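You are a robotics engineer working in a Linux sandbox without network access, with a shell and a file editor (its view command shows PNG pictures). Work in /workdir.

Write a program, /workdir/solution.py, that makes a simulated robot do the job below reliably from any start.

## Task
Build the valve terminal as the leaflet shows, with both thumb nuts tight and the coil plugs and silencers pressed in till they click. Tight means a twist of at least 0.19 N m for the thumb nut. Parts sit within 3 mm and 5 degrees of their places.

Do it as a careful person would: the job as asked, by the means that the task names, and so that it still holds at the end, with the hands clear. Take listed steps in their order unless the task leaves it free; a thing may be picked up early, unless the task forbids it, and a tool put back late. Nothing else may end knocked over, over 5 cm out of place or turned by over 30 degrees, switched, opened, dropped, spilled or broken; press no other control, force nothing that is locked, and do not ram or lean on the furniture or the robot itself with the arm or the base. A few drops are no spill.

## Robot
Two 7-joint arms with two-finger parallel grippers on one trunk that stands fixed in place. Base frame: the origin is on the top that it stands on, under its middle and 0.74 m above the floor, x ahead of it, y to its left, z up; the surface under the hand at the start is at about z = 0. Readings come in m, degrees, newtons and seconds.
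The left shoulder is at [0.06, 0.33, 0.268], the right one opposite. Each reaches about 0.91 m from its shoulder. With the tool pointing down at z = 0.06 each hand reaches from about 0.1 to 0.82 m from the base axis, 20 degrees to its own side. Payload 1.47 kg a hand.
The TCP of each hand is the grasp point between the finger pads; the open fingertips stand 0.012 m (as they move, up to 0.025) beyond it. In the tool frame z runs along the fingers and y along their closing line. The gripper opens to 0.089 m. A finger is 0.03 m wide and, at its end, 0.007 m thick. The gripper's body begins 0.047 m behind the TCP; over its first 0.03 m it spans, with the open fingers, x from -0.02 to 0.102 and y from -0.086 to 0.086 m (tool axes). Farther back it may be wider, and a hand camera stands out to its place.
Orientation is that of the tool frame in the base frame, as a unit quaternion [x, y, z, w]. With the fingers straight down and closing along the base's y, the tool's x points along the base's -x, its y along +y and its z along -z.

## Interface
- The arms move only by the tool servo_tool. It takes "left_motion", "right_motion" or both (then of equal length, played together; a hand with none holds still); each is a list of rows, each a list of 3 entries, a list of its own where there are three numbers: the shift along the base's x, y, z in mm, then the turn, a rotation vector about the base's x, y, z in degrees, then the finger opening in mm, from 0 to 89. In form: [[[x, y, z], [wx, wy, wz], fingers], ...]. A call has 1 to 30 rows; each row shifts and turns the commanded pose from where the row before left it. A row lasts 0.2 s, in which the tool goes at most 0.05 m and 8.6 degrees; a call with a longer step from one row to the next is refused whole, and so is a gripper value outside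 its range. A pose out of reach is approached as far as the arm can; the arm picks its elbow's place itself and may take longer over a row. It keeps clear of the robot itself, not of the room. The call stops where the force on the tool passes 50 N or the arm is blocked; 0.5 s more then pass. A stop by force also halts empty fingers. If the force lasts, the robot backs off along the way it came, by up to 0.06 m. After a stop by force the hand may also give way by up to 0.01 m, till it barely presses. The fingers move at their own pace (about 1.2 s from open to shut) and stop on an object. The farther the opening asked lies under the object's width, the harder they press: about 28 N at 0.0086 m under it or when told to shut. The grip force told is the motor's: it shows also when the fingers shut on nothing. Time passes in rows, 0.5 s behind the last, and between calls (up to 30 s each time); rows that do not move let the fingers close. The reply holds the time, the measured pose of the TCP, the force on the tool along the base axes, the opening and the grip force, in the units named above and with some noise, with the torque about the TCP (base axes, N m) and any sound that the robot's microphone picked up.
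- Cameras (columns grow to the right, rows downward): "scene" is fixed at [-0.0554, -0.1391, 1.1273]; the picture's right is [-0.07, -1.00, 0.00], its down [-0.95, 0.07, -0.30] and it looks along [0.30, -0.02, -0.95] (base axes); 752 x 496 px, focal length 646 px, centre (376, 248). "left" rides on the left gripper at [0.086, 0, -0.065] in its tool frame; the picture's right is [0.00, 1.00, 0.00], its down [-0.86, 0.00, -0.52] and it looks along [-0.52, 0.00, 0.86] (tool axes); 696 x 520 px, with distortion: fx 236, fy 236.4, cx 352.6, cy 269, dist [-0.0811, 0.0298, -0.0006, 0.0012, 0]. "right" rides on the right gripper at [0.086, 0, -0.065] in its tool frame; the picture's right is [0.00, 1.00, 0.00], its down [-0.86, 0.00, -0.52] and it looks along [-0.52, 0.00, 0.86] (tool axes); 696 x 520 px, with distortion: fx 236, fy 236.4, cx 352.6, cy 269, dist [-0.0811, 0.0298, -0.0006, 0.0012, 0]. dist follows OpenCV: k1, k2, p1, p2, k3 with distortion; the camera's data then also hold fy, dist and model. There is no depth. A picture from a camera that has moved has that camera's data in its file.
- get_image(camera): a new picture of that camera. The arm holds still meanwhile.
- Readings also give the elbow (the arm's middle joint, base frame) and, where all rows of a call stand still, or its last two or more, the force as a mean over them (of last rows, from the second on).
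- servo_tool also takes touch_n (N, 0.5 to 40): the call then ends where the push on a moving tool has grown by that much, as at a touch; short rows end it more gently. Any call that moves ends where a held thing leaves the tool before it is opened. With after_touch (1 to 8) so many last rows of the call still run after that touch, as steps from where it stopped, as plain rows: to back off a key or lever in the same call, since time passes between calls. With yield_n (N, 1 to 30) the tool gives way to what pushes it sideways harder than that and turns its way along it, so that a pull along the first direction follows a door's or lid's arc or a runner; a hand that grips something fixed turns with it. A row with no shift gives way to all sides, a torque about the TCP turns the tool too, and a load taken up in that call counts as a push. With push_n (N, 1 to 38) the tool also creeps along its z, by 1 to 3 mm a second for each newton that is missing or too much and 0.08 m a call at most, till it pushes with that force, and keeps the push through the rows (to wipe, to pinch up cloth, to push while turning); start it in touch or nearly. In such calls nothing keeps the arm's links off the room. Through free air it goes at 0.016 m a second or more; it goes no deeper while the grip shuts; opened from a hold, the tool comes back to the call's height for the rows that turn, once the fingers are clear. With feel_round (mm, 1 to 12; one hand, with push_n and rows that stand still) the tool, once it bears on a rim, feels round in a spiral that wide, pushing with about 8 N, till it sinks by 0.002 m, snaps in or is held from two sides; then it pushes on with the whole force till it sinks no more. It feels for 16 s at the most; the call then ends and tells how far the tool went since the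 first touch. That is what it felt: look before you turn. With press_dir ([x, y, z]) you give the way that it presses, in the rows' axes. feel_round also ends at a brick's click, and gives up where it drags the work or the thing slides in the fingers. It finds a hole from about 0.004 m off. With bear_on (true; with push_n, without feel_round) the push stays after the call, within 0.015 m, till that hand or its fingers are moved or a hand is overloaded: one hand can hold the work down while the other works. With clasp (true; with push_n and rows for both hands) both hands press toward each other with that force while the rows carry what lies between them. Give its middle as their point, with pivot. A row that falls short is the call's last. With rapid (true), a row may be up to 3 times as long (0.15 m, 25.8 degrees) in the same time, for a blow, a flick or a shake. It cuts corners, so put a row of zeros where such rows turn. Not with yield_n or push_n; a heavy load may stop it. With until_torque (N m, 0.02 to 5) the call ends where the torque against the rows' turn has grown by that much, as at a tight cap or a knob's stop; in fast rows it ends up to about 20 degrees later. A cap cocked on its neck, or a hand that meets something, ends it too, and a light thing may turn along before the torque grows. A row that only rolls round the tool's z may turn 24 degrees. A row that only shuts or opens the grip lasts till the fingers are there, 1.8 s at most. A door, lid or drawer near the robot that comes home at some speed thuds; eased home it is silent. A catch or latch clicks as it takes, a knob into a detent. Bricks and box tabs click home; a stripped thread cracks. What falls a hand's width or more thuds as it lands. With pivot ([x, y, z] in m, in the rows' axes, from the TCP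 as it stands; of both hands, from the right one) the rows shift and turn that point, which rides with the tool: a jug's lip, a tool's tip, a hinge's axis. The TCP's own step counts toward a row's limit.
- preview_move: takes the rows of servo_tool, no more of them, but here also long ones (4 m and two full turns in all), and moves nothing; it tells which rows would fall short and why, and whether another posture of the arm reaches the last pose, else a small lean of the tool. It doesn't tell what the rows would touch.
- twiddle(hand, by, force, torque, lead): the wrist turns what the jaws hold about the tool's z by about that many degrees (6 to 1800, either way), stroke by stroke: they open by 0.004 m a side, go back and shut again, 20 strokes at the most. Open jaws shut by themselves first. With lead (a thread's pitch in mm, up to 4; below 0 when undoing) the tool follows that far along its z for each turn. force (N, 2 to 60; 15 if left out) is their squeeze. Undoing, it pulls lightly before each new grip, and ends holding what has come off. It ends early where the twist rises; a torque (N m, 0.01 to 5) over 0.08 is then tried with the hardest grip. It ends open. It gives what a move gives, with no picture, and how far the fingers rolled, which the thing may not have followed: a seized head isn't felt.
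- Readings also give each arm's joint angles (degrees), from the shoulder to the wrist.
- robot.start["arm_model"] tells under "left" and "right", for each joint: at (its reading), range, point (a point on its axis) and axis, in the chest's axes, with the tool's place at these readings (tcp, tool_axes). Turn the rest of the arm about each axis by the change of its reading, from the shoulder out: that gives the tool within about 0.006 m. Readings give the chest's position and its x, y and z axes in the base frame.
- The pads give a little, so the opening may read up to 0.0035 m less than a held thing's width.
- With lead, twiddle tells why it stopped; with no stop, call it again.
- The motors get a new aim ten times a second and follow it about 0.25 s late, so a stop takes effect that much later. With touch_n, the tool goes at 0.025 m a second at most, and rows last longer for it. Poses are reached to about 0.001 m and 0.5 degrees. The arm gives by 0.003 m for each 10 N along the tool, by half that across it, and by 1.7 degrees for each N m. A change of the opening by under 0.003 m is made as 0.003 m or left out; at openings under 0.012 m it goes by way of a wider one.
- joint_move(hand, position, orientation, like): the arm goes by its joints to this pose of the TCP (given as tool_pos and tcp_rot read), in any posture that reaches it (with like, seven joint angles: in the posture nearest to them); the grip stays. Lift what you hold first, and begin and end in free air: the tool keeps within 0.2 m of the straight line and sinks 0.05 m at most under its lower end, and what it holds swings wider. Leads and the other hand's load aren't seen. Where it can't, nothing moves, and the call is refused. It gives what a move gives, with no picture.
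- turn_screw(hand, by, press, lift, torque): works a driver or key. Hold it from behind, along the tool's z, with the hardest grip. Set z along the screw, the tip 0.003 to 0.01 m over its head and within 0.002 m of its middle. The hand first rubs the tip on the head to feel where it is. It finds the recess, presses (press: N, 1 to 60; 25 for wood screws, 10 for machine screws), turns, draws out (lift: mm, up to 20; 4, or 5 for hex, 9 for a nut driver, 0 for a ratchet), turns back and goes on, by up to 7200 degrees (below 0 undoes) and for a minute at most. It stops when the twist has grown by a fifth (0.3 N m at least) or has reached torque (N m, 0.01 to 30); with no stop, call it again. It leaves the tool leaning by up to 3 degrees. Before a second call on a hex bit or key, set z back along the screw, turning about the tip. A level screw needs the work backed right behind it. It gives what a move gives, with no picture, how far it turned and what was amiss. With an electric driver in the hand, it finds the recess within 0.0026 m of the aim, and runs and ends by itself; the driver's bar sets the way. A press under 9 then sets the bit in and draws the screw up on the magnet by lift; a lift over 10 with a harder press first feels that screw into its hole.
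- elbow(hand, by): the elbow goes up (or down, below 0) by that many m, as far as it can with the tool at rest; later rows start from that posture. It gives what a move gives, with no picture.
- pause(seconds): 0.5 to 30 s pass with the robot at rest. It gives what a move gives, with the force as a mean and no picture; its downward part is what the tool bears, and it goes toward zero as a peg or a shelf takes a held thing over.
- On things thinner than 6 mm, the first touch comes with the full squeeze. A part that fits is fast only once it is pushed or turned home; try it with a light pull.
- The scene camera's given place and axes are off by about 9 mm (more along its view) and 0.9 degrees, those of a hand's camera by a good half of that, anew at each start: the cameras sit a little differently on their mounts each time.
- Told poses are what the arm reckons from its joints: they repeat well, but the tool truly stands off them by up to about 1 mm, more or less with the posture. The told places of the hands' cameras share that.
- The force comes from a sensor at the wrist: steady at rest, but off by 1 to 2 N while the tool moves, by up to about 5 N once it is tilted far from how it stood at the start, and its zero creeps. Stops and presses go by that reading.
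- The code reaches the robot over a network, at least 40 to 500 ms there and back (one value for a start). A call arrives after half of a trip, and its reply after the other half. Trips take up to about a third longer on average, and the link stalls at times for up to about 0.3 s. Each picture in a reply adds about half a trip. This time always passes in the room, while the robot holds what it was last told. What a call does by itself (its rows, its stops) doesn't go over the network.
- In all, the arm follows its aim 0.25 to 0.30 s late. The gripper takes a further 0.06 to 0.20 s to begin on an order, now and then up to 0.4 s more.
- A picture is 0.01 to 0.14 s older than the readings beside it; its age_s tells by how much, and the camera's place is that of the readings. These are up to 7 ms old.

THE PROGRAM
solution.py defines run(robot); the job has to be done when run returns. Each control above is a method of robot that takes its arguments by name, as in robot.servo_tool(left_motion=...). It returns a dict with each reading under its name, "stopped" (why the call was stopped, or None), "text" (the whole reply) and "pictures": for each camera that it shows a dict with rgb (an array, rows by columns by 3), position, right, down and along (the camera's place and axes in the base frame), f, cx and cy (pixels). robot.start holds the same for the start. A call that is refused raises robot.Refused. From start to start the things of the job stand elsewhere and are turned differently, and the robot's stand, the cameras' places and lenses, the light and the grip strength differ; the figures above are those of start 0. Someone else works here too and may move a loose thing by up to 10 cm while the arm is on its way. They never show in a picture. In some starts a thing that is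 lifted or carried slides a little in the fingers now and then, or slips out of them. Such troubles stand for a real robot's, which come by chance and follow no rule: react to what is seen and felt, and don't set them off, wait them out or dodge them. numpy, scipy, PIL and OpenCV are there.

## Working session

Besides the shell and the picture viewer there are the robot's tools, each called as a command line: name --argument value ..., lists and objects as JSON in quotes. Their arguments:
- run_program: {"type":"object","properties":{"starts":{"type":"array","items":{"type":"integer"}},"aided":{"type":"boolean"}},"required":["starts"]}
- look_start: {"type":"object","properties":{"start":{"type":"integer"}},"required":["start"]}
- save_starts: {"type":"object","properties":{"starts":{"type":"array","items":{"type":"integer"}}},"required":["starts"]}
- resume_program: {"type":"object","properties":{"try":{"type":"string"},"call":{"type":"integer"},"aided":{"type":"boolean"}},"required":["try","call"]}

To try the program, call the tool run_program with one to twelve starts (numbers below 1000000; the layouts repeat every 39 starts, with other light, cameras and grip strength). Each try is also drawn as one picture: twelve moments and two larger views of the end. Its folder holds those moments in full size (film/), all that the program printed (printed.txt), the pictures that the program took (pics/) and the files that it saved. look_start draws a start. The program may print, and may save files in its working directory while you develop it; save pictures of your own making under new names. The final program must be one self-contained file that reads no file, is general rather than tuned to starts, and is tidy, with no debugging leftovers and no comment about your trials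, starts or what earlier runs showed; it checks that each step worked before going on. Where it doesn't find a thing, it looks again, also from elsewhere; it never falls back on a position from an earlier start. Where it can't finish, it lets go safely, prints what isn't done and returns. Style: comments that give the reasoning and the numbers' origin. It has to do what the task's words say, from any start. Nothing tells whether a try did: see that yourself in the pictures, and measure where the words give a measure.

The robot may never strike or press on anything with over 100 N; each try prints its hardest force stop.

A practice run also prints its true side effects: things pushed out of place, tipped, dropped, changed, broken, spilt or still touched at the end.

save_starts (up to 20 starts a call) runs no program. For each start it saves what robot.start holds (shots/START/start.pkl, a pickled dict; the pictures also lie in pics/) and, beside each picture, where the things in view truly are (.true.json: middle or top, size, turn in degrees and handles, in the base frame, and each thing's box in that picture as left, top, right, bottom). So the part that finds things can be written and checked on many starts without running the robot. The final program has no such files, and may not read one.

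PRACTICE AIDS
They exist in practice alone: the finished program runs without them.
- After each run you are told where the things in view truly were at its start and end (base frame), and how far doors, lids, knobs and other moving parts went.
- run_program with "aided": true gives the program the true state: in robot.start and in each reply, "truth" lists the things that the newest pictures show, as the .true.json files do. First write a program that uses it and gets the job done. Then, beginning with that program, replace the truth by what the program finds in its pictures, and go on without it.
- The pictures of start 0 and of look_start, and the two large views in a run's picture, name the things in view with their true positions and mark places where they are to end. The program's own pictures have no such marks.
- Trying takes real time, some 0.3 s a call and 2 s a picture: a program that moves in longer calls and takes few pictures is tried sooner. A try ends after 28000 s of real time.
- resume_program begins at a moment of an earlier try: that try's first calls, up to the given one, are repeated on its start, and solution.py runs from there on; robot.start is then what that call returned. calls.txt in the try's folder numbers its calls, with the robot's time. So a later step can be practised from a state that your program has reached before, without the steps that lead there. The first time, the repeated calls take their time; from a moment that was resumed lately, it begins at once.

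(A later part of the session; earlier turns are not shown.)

run_program --starts '[3,4,18,12]' --aided true

```text
start 3: the program ran to its end; ended at 247 s after 99 calls; force stops 1, the hardest at 50 N; side effects: none; picture: runs/024_start3/film.png
truly, at the start (base frame, m): solenoid valve middle [0.301, 0.28, 0.03], turned 109.0 degrees; solenoid valve middle [0.295, 0.441, 0.03], turned -89.0 degrees; solenoid valve middle [0.093, 0.172, 0.03], turned -2.0 degrees; solenoid valve middle [0.302, 0.371, 0.03], turned -76.0 degrees; blanking block middle [0.207, 0.401, 0.015], turned -155.0 degrees; clamp bar middle [0.239, 0.142, 0.005], turned -91.0 degrees; thumb nut middle [0.104, -0.001, 0.009], turned 83.0 degrees; thumb nut middle [0.227, -0.025, 0.009], turned -75.0 degrees; silencer middle [0.163, 0.147, 0.008], turned 101.0 degrees; silencer middle [0.352, -0.418, 0.008], turned -99.0 degrees; coil plug middle [0.216, -0.259, 0.009], turned 53.0 degrees; coil plug middle [0.39, -0.122, 0.009], turned -68.0 degrees; coil plug middle [0.098, -0.057, 0.009], turned 63.0 degrees; coil plug middle [0.157, -0.247, 0.009], turned 121.0 degrees; leaflet middle [0.566, 0.068, 0.133], turned -82.0 degrees; silencer holder middle [0.395, -0.22, 0.009], turned -90.0 degrees
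truly, at the end (base frame, m): solenoid valve middle [0.295, 0.441, 0.03], turned -89.0 degrees; solenoid valve middle [0.093, 0.172, 0.03], turned -2.0 degrees; clamp bar middle [0.221, 0.171, 0.005], turned -91.0 degrees; thumb nut middle [0.104, -0.001, 0.009], turned 83.0 degrees; thumb nut middle [0.19, -0.083, 0.009], turned -75.0 degrees; silencer middle [0.163, 0.147, 0.008], turned 101.0 degrees; silencer middle [0.352, -0.418, 0.008], turned -99.0 degrees; coil plug middle [0.252, -0.317, 0.009], turned 52.0 degrees; coil plug middle [0.39, -0.122, 0.009], turned -68.0 degrees; coil plug middle [0.121, -0.076, 0.009], turned 61.0 degrees; coil plug middle [0.157, -0.247, 0.009], turned 121.0 degrees; silencer holder middle [0.395, -0.22, 0.009], turned -90.0 degrees; leaflet middle [0.566, 0.068, 0.133], turned -82.0 degrees
real 416 cpu 94 sim 246 calls 99 pics 19 fitted 0

start 4: the program ran to its end; ended at 234 s after 104 calls; force stops 0; side effects: none; picture: runs/024_start4/film.png
truly, at the start (base frame, m): solenoid valve middle [0.152, 0.044, 0.03], turned 78.0 degrees; solenoid valve middle [0.208, 0.286, 0.03], turned 137.0 degrees; solenoid valve middle [0.176, 0.403, 0.03], turned -28.0 degrees; solenoid valve middle [0.442, 0.237, 0.03], turned 178.0 degrees; blanking block middle [0.31, 0.333, 0.015], turned 121.0 degrees; clamp bar middle [0.21, 0.05, 0.005], turned -89.0 degrees; thumb nut middle [0.236, -0.12, 0.009], turned -18.0 degrees; thumb nut middle [0.127, -0.141, 0.009], turned -137.0 degrees; silencer middle [0.184, -0.177, 0.008], turned -173.0 degrees; silencer middle [0.239, -0.001, 0.008], turned -90.0 degrees; coil plug middle [0.17, -0.246, 0.009], turned -120.0 degrees; coil plug middle [0.282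, -0.298, 0.009], turned 13.0 degrees; coil plug middle [0.332, -0.431, 0.009], turned 82.0 degrees; coil plug middle [0.525, -0.357, 0.009], turned 175.0 degrees; leaflet middle [0.541, -0.067, 0.133], turned -90.0 degrees; silencer holder middle [0.395, -0.22, 0.009], turned -90.0 degrees
truly, at the end (base frame, m): solenoid valve middle [0.152, 0.044, 0.03], turned 78.0 degrees; solenoid valve middle [0.208, 0.286, 0.03], turned 137.0 degrees; solenoid valve middle [0.176, 0.403, 0.03], turned -28.0 degrees; solenoid valve middle [0.442, 0.237, 0.03], turned 178.0 degrees; blanking block middle [0.31, 0.333, 0.015], turned 121.0 degrees; clamp bar middle [0.207, 0.032, 0.005], turned -89.0 degrees; thumb nut middle [0.205, -0.142, 0.009], turned -18.0 degrees; thumb nut middle [0.127, -0.141, 0.009], turned -137.0 degrees; silencer middle [0.243, -0.212, 0.008], turned -162.0 degrees; silencer middle [0.223, 0.011, 0.008], turned -2.0 degrees; coil plug middle [0.178, -0.209, 0.009], turned -119.0 degrees; coil plug middle [0.262, -0.331, 0.009], turned 12.0 degrees; coil plug middle [0.332, -0.431, 0.009], turned 82.0 degrees; coil plug middle [0.525, -0.357, 0.009], turned 175.0 degrees; silencer holder middle [0.395, -0.22, 0.009], turned -90.0 degrees; leaflet middle [0.541, -0.067, 0.133], turned -90.0 degrees
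real 394 cpu 81 sim 233 calls 104 pics 20 fitted 0

start 18: the program ran to its end; ended at 282 s after 112 calls; force stops 0; side effects: none; picture: runs/024_start18/film.png
truly, at the start (base frame, m): solenoid valve middle [0.227, 0.327, 0.03], turned 9.0 degrees; solenoid valve middle [0.241, 0.513, 0.03], turned 25.0 degrees; solenoid valve middle [0.371, 0.316, 0.03], turned -7.0 degrees; solenoid valve middle [0.362, 0.565, 0.03], turned -91.0 degrees; blanking block middle [0.274, 0.409, 0.015], turned -21.0 degrees; clamp bar middle [0.21, 0.15, 0.005], turned -89.0 degrees; thumb nut middle [0.521, -0.184, 0.009], turned -86.0 degrees; thumb nut middle [0.367, -0.299, 0.009], turned 16.0 degrees; silencer middle [0.357, -0.189, 0.008], turned 9.0 degrees; silencer middle [0.304, -0.105, 0.008], turned -149.0 degrees; coil plug middle [0.357, 0.114, 0.009], turned 89.0 degrees; coil plug middle [0.073, -0.068, 0.009], turned -147.0 degrees; coil plug middle [0.211, -0.192, 0.009], turned -25.0 degrees; coil plug middle [0.108, 0.131, 0.009], turned 82.0 degrees; silencer holder middle [0.395, -0.12, 0.009], turned -90.0 degrees; leaflet middle [0.548, 0.254, 0.133], turned -75.0 degrees
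truly, at the end (base frame, m): solenoid valve middle [0.227, 0.327, 0.03], turned 9.0 degrees; solenoid valve middle [0.241, 0.513, 0.03], turned 25.0 degrees; solenoid valve middle [0.371, 0.316, 0.03], turned -7.0 degrees; solenoid valve middle [0.362, 0.565, 0.03], turned -91.0 degrees; blanking block middle [0.274, 0.409, 0.015], turned -21.0 degrees; clamp bar middle [0.171, 0.095, 0.005], turned -88.0 degrees; thumb nut middle [0.521, -0.184, 0.009], turned -86.0 degrees; thumb nut middle [0.367, -0.299, 0.009], turned 16.0 degrees; silencer middle [0.342, -0.199, 0.008], turned -157.0 degrees; silencer middle [0.285, -0.11, 0.008], turned 136.0 degrees; coil plug middle [0.377, 0.083, 0.009], turned 88.0 degrees; coil plug middle [0.112, -0.125, 0.009], turned -149.0 degrees; coil plug middle [0.211, -0.192, 0.009], turned -25.0 degrees; coil plug middle [0.108, 0.131, 0.009], turned 82.0 degrees; silencer holder middle [0.395, -0.12, 0.009], turned -90.0 degrees; sensor carton middle [0.245, -0.8, 0.009], turned -6.0 degrees
real 443 cpu 82 sim 280 calls 112 pics 21 fitted 0

start 12: the program ran to its end; ended at 273 s after 107 calls; force stops 0; side effects: none; picture: runs/024_start12/film.png
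truly, at the start (base frame, m): solenoid valve middle [0.229, 0.498, 0.03], turned 63.0 degrees; solenoid valve middle [0.219, 0.611, 0.03], turned 131.0 degrees; solenoid valve middle [0.439, 0.609, 0.03], turned 159.0 degrees; solenoid valve middle [0.34, 0.438, 0.03], turned 71.0 degrees; blanking block middle [0.465, 0.465, 0.015], turned 75.0 degrees; clamp bar middle [0.092, 0.14, 0.005], turned -153.0 degrees; thumb nut middle [0.321, -0.137, 0.009], turned 175.0 degrees; thumb nut middle [0.197, 0.029, 0.009], turned 157.0 degrees; silencer middle [0.124, -0.064, 0.008], turned -51.0 degrees; silencer middle [0.244, 0.138, 0.008], turned -91.0 degrees; coil plug middle [0.252, -0.085, 0.009], turned 106.0 degrees; coil plug middle [0.407, 0.113, 0.009], turned 159.0 degrees; coil plug middle [0.229, -0.206, 0.009], turned -107.0 degrees; coil plug middle [0.389, -0.036, 0.009], turned 165.0 degrees; leaflet middle [0.557, 0.189, 0.133], turned -90.0 degrees; silencer holder middle [0.395, -0.12, 0.009], turned -90.0 degrees
truly, at the end (base frame, m): solenoid valve middle [0.229, 0.498, 0.03], turned 63.0 degrees; solenoid valve middle [0.219, 0.611, 0.03], turned 131.0 degrees; solenoid valve middle [0.439, 0.609, 0.03], turned 159.0 degrees; solenoid valve middle [0.34, 0.438, 0.03], turned 71.0 degrees; blanking block middle [0.465, 0.465, 0.015], turned 75.0 degrees; clamp bar middle [0.084, 0.181, 0.005], turned -156.0 degrees; thumb nut middle [0.312, -0.153, 0.009], turned 175.0 degrees; thumb nut middle [0.197, 0.029, 0.009], turned 157.0 degrees; silencer middle [0.114, -0.081, 0.008], turned -60.0 degrees; silencer middle [0.236, 0.138, 0.008], turned 178.0 degrees; coil plug middle [0.252, -0.085, 0.009], turned 106.0 degrees; coil plug middle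 [0.407, 0.113, 0.009], turned 159.0 degrees; coil plug middle [0.229, -0.206, 0.009], turned -107.0 degrees; coil plug middle [0.389, -0.036, 0.009], turned 165.0 degrees; sensor carton middle [0.245, -0.8, 0.009], turned -6.0 degrees; leaflet middle [0.557, 0.189, 0.133], turned -90.0 degrees
real 455 cpu 99 sim 269 calls 107 pics 21 fitted 0
```

```bash
cd /workdir && for d in runs/024*; do echo == $d; grep -E "DRAG|truth after|SAY|GAVE|REFUSED|passed its|blocked" $d/log.txt | cut -c1-230; done; grep -B8 -A6 "passed its" runs/024_start3/log.txt | cut -c1-220
```

```text
== runs/024_start12
DRAG clamp bar [ 90. 138.   5.] axis [-0.89 -0.45 -0.  ] right way [-8. 39.  0.] tool z [-0.71 -0.   -0.71] x [-0.  1.  0.] cost 11
   truth after [('mp bar', array([-6. , 42.8, -0. ]), -156.0, 0)]
DRAG silencer [243. 138.   8.] axis [-0.04 -1.   -0.05] left way [-69.  14.   0.] tool z [-0.    0.71 -0.71] x [1. 0. 0.] cost 10
   truth after [('lencer', array([-7. ,  0. , -0.5]), 178.0, 93)]
DRAG silencer [124. -64.   8.] axis [-0.59 -0.8  -0.05] left way [ 14. -69.   0.] tool z [-0.61 -0.36 -0.71] x [-0.5   0.86  0.  ] cost 10
   truth after [('lencer', array([ -9.8, -17.3,  -0.5]), -60.0, 93)]
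NODRAG coil plug [389. -36.   9.]
NODRAG coil plug [412. 111.   9.]
DRAG thumb nut [ 320. -136.    9.] axis [-0.45 -0.89  0.  ] left way [-11. -17.   0.] tool z [-0.35 -0.61 -0.71] x [-0.87  0.5   0.  ] cost 11
   truth after [('mb nut', array([ -8.2, -16.8,   0.4]), 175.0, 0), ('l plug', array([-68.2,  51.2,   0.4]), 106.0, 90), ('holder', array([74.8, 16.2,  0.4]), -90.0, 0)]
NODRAG white valve [227. 498.  30.]
SAY real 455 cpu 99 sim 269 calls 107 pics 21 fitted 0
== runs/024_start18
DRAG clamp bar [210. 150.   5.] axis [ 0.02 -1.    0.  ] right way [-39. -58.   0.] tool z [-0.21  0.37 -0.91] x [0.87 0.5  0.  ] cost 13
   truth after [('mp bar', array([-39.2, -54.6,  -0.1]), -88.0, 0)]
DRAG silencer [ 357. -188.    8.] axis [ 0.38 -0.92 -0.05] right way [-33. -22.   0.] tool z [ 0.35 -0.61 -0.71] x [0.87 0.5  0.  ] cost 10
   truth after [('lencer', array([-15.2, -10.8,  -0.5]), -157.0, 93), ('holder', array([37.8, 68.2,  0.5]), -90.0, 0)]
DRAG silencer [ 303. -106.    8.] axis [-0.87 -0.5  -0.05] right way [-20.  -4.   0.] tool z [ 0.61 -0.35 -0.71] x [0.5  0.87 0.  ] cost 9
   truth after [('lencer', array([-18.3,  -4.4,  -0.5]), 136.0, 93)]
DRAG coil plug [358. 113.   9.] axis [-0.01  1.    0.  ] right way [ 39. -58.   0.] tool z [-0.21  0.37 -0.91] x [0.87 0.5  0.  ] cost 11
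   truth after [('l plug', array([ 19.4, -29.9,   0.1]), 88.0, 90)]
DRAG coil plug [ 72. -67.   9.] axis [-0.84 -0.54  0.  ] left way [ 39. -58.   0.] tool z [-0.71 -0.   -0.71] x [ 0. -1.  0.] cost 10
   truth after [('l plug', array([ 39.5, -58.3,   0.2]), -149.0, 90)]
DRAG thumb nut [ 368. -299.    9.] axis [0.31 0.95 0.  ] left way [ -4. -20.   0.] tool z [-0.35 -0.61 -0.71] x [ 0.87 -0.5   0.  ] cost 10
   truth after [('mb nut', array([-0.6, -0.3,  0.4]), 16.0, 0)]
NODRAG white valve [367. 317.  30.]
SAY real 443 cpu 82 sim 280 calls 112 pics 21 fitted 0
== runs/024_start3
DRAG clamp bar [240. 143.   5.] axis [-0.02 -1.    0.  ] right way [-22.  33.   0.] tool z [-0.21  0.37 -0.91] x [0.87 0.5  0.  ] cost 13
   truth after [('mp bar', array([-19.3,  28.3,  -0.1]), -91.0, 0), ('lencer', array([-77.3,   4.3,   2.9]), 101.0, 93)]
DRAG silencer [163. 147.   8.] axis [-0.99  0.09 -0.05] right way [ -8. -39.   0.] tool z [-0.37  0.21 -0.91] x [0.5  0.87 0.  ] cost 9
   truth after [(' valve', array([-69.8,  25. ,  21.5]), -2.0, 0), ('mp bar', array([58.2, 24. , -3.5]), -91.0, 0), ('lencer', array([ 0.2, -0. , -0.5]), 101.0, 93)]
NODRAG silencer [ 352. -420.    8.]
DRAG coil plug [ 99. -57.   9.] axis [ 0.45  0.89 -0.  ] left way [ 58. -39.   0.] tool z [-0.61 -0.35 -0.71] x [ 0.5  -0.87  0.  ] cost 11
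  #73 194s servo l {'push_n': 5} [140.2 -66.7  39.3] F [0.  0.4 2.4] w 0.0 T [-0.04 -0.04  0.05] q [ 22  19  39 141  58  41 -51] dR  stopped in row 11 (left hand): the force on the tool passed its limit  {'stops so far': '1, the h
   truth after [('mb nut', array([ 5.3, 56.4,  0.2]), 83.0, 0), ('l plug', array([ 22.3, -18.6,   0.2]), 61.0, 90)]
DRAG coil plug [ 215. -260.    9.] axis [0.59 0.81 0.  ] left way [ 39. -58.   0.] tool z [-0.61 -0.35 -0.71] x [ 0.5  -0.87  0.  ] cost 10
   truth after [('l plug', array([ 36.6, -56.8,   0.1]), 52.0, 90), ('l plug', array([-58.4,  13.2,   0.1]), 121.0, 90)]
DRAG thumb nut [227. -26.   9.] axis [0.39 0.92 0.  ] left way [-39. -58.   0.] tool z [ 0.42  0.   -0.91] x [ 0. -1.  0.] cost 11
   truth after [('mb nut', array([-36.9, -56.7,   0.4]), -75.0, 0)]
NODRAG white valve [302. 279.  30.]
SAY real 416 cpu 94 sim 246 calls 99 pics 19 fitted 0
== runs/024_start4
DRAG clamp bar [210.  49.   5.] axis [ 0.02 -1.   -0.  ] right way [ -4. -20.   0.] tool z [-0.21  0.36 -0.91] x [0.86 0.5  0.  ] cost 12
   truth after [(' valve', array([-58.3,  -4.9,  25. ]), 78.0, 0), ('mp bar', array([ -3.3, -16.9,  -0. ]), -89.0, 0), ('lencer', array([ 28.7, -49.9,   3. ]), -90.0, 93)]
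DRAG silencer [240.  -1.   8.] axis [-0.04 -1.   -0.05] right way [-11.  17.   0.] tool z [-0.42 -0.   -0.91] x [-0.  1.  0.] cost 10
   truth after [('mp bar', array([-33. ,  32.8,  -3.5]), -89.0, 0), ('lencer', array([-17. ,  11.8,  -0.5]), -2.0, 93)]
DRAG silencer [ 185. -178.    8.] axis [-0.34  0.94 -0.05] left way [ 58. -39.   0.] tool z [-0.61 -0.36 -0.71] x [ 0.5  -0.86  0.  ] cost 11
   truth after [('mb nut', array([51.1, 57.9,  0.5]), -18.0, 0), ('mb nut', array([-57.9,  36.9,   0.5]), -137.0, 0), ('lencer', array([ 58.1, -34.1,  -0.5]), -162.0, 93), ('l plug', array([-14.9, -68.1,   0.5]), -120.0, 90)]
DRAG coil plug [ 170. -245.    9.] axis [-0.49 -0.87 -0.  ] left way [ 8. 39.  0.] tool z [-0.61 -0.36 -0.71] x [ 0.5  -0.86  0.  ] cost 9
   truth after [('lencer', array([73.3, 32.9, -0.9]), -162.0, 93), ('l plug', array([ 8.3, 35.9,  0.1]), -119.0, 90)]
DRAG coil plug [ 282. -297.    9.] axis [0.98 0.21 0.  ] left way [-22. -33.   0.] tool z [-0.61 -0.36 -0.71] x [ 0.5  -0.86  0.  ] cost 10
   truth after [('l plug', array([-19.6, -33.8,   0.1]), 12.0, 90)]
DRAG thumb nut [ 235. -119.    9.] axis [-0.41 -0.91 -0.  ] left way [-33. -22.   0.] tool z [ 0.42  0.   -0.91] x [ 0. -1.  0.] cost 11
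   truth after [('mb nut', array([-29.9, -22.7,   0.4]), -18.0, 0)]
NODRAG white valve [152.  43.  30.]
SAY real 394 cpu 81 sim 233 calls 104 pics 20 fitted 0
  #66 181s joint l  [340.  532.4 330.8] F [-0.3  0.   0. ] w 0.0 T [ 0.   -0.05  0.  ] q [-50 -24   7 123  10  84 -15] dR    dq 1.8
  #67 182s joint l  [402.9 293.8 257. ] F [0.  0.2 0. ] w 0.0 T [-0.03 -0.01  0.01] q [-19 -22  14 133  20  76 -29] dR    dq 0.7
  #68 185s joint l  [111.9 -46.7  96.2] F [-0.3  0.4  0.2] w 0.0 T [-0.04 -0.07  0.04] q [ 20   0  42 148  63  52 -48] dR    dq 1.0
  #69 PIC 013_l by look_again
   obs 15 things 1.1s  +coil (98,-58,9|154 s1.3 t2.7) +thumb(104,-2,9|-93 s1.2 t2.7)
  #70 188s servo l {'touch_n': 8} [111.5 -46.6  66.3] F [-0.3  0.2  0.7] w 0.0 T [ 0.01 -0.11  0.03] q [ 20   8  42 148  64  45 -51] dR    
  #71 189s servo l {'touch_n': 8} [111.7 -46.7  45.6] F [-0.3  0.1  0.2] w 0.0 T [-0.01 -0.06  0.02] q [ 21  13  42 147  64  41 -54] dR    
  #72 191s servo l {'touch_n': 3} [111.7 -46.8  38.8] F [-0.3  0.4  0.9] w 0.0 T [-0.04 -0.1   0.07] q [ 21  15  42 147  64  40 -55] dR  stopped in row 7 (left hand): the force on the tool changed by as much  
  #73 194s servo l {'push_n': 5} [140.2 -66.7  39.3] F [0.  0.4 2.4] w 0.0 T [-0.04 -0.04  0.05] q [ 22  19  39 141  58  41 -51] dR  stopped in row 11 (left hand): the force on the tool passed its limit  {'stops so far':
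  #74 195s servo l  [139.9 -65.9  64.1] F [-0.3  0.3  0.2] w 0.0 T [-0.04 -0.06  0.03] q [ 21  14  40 142  57  45 -49] dR   {'stops so far': '1, the hardest at 50 N'} 
  #75 196s servo l  [139.8 -66.4  93.6] F [-0.3  0.4  0.1] w 0.0 T [-0.04 -0.07  0.03] q [ 20   7  40 142  57  50 -46] dR   {'stops so far': '1, the hardest at 50 N'} 
  #76 PIC 014_l by drag
   obs 15 things 1.0s -coil (156,-97,9|154 s0.0 t2.7) +thumb(227,-26,9|67 s1.3 t2.5) +coil (121,-77,9|152 s1.3 t2.7)
   truth after [('mb nut', array([ 5.3, 56.4,  0.2]), 83.0, 0), ('l plug', array([ 22.3, -18.6,   0.2]), 61.0, 90)]
DRAG coil plug [ 215. -260.    9.] axis [0.59 0.81 0.  ] left way [ 39. -58.   0.] tool z [-0.61 -0.35 -0.71] x [ 0.5  -0.87  0.  ] cost 10
```

```bash
cd /workdir && sed -n '/DRAG thumb/,/truth after/p' runs/024_start18/log.txt | tail -11 | cut -c1-200; sed -n '/DRAG silencer .163/,/truth after/p' runs/024_start3/log.txt | tail -11 | cut -c1-200
```

```text
  #104 270s joint l  [ 374.9 -283.6   95.4] F [-1.2  0.8  0.1] w 0.0 T [-0.08 -0.13  0.16] q [ 52  43   2  86  59  48 -18] dR    dq 0.3
  #105 PIC 019_l by look_again
   obs 15 things 0.6s  +thumb(369,-298,9|81 s1.4 t2.7)
  #106 274s servo l {'touch_n': 8} [ 376.4 -282.9   65.7] F [-1.   0.7  0.3] w 0.0 T [-0.05 -0.12  0.13] q [ 51  46   3  86  60  46 -21] dR    
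  #107 275s servo l {'touch_n': 8} [ 376.5 -283.3   45.2] F [-1.1  0.8  0.2] w 0.0 T [-0.06 -0.12  0.14] q [ 50  49   4  85  61  45 -22] dR    
  #108 278s servo l {'touch_n': 3} [ 376.4 -282.8   37.4] F [-1.5  1.   2.5] w 0.0 T [-0.06 -0.11  0.12] q [ 50  50   4  85  61  44 -23] dR    
  #109 279s servo l  [ 376.1 -282.3   60.2] F [-1.   0.9  0.2] w 0.0 T [-0.08 -0.12  0.13] q [ 50  47   4  86  60  46 -21] dR    
  #110 280s servo l  [ 376.2 -282.2   95.5] F [-0.5  0.9 -0.1] w 0.0 T [-0.11 -0.05  0.09] q [ 51  43   3  87  58  47 -18] dR    
  #111 PIC 020_l by drag
   obs 15 things 0.2s  
   truth after [('mb nut', array([-0.6, -0.3,  0.4]), 16.0, 0)]
  #53 141s joint r  [156.5 145.7 121.6] F [-0.2  2.2  1. ] w 0.0 T [-0.34 -0.07  0.12] q [ 69   9   1 127  36  44 -16] dR    dq 1.8
  #54 PIC 011_r by look_again
   obs 15 things 5.7s  +white(96,171,30|4 s1.1 t2.2)
  #55 149s servo r {'touch_n': 8} [156.7 145.4  66.6] F [0.1 1.8 1.2] w 0.0 T [-0.29 -0.05  0.11] q [ 68  16   3 128  41  38 -22] dR    
  #56 150s servo r {'touch_n': 8} [156.8 145.6  47. ] F [-0.3  1.9  1.1] w 0.0 T [-0.3 -0.1  0.1] q [ 68  19   4 128  42  36 -24] dR    
  #57 152s servo r {'touch_n': 3} [156.8 146.   38.6] F [-0.3  1.7  3.7] w 0.0 T [-0.27 -0.05  0.09] q [ 68  20   4 127  43  35 -25] dR    
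  #58 154s servo r  [156.5 145.5  62. ] F [0.  1.8 1. ] w 0.0 T [-0.29 -0.06  0.11] q [ 68  17   4 128  41  37 -22] dR    
  #59 155s servo r  [156.4 145.2 101.5] F [-0.1  2.   1.1] w 0.0 T [-0.31 -0.07  0.12] q [ 68  12   3 128  37  42 -18] dR    
  #60 PIC 012_r by drag
   obs 15 things 4.1s  
   truth after [(' valve', array([-69.8,  25. ,  21.5]), -2.0, 0), ('mp bar', array([58.2, 24. , -3.5]), -91.0, 0), ('lencer', array([ 0.2, -0. , -0.5]), 101.0, 93)]
```

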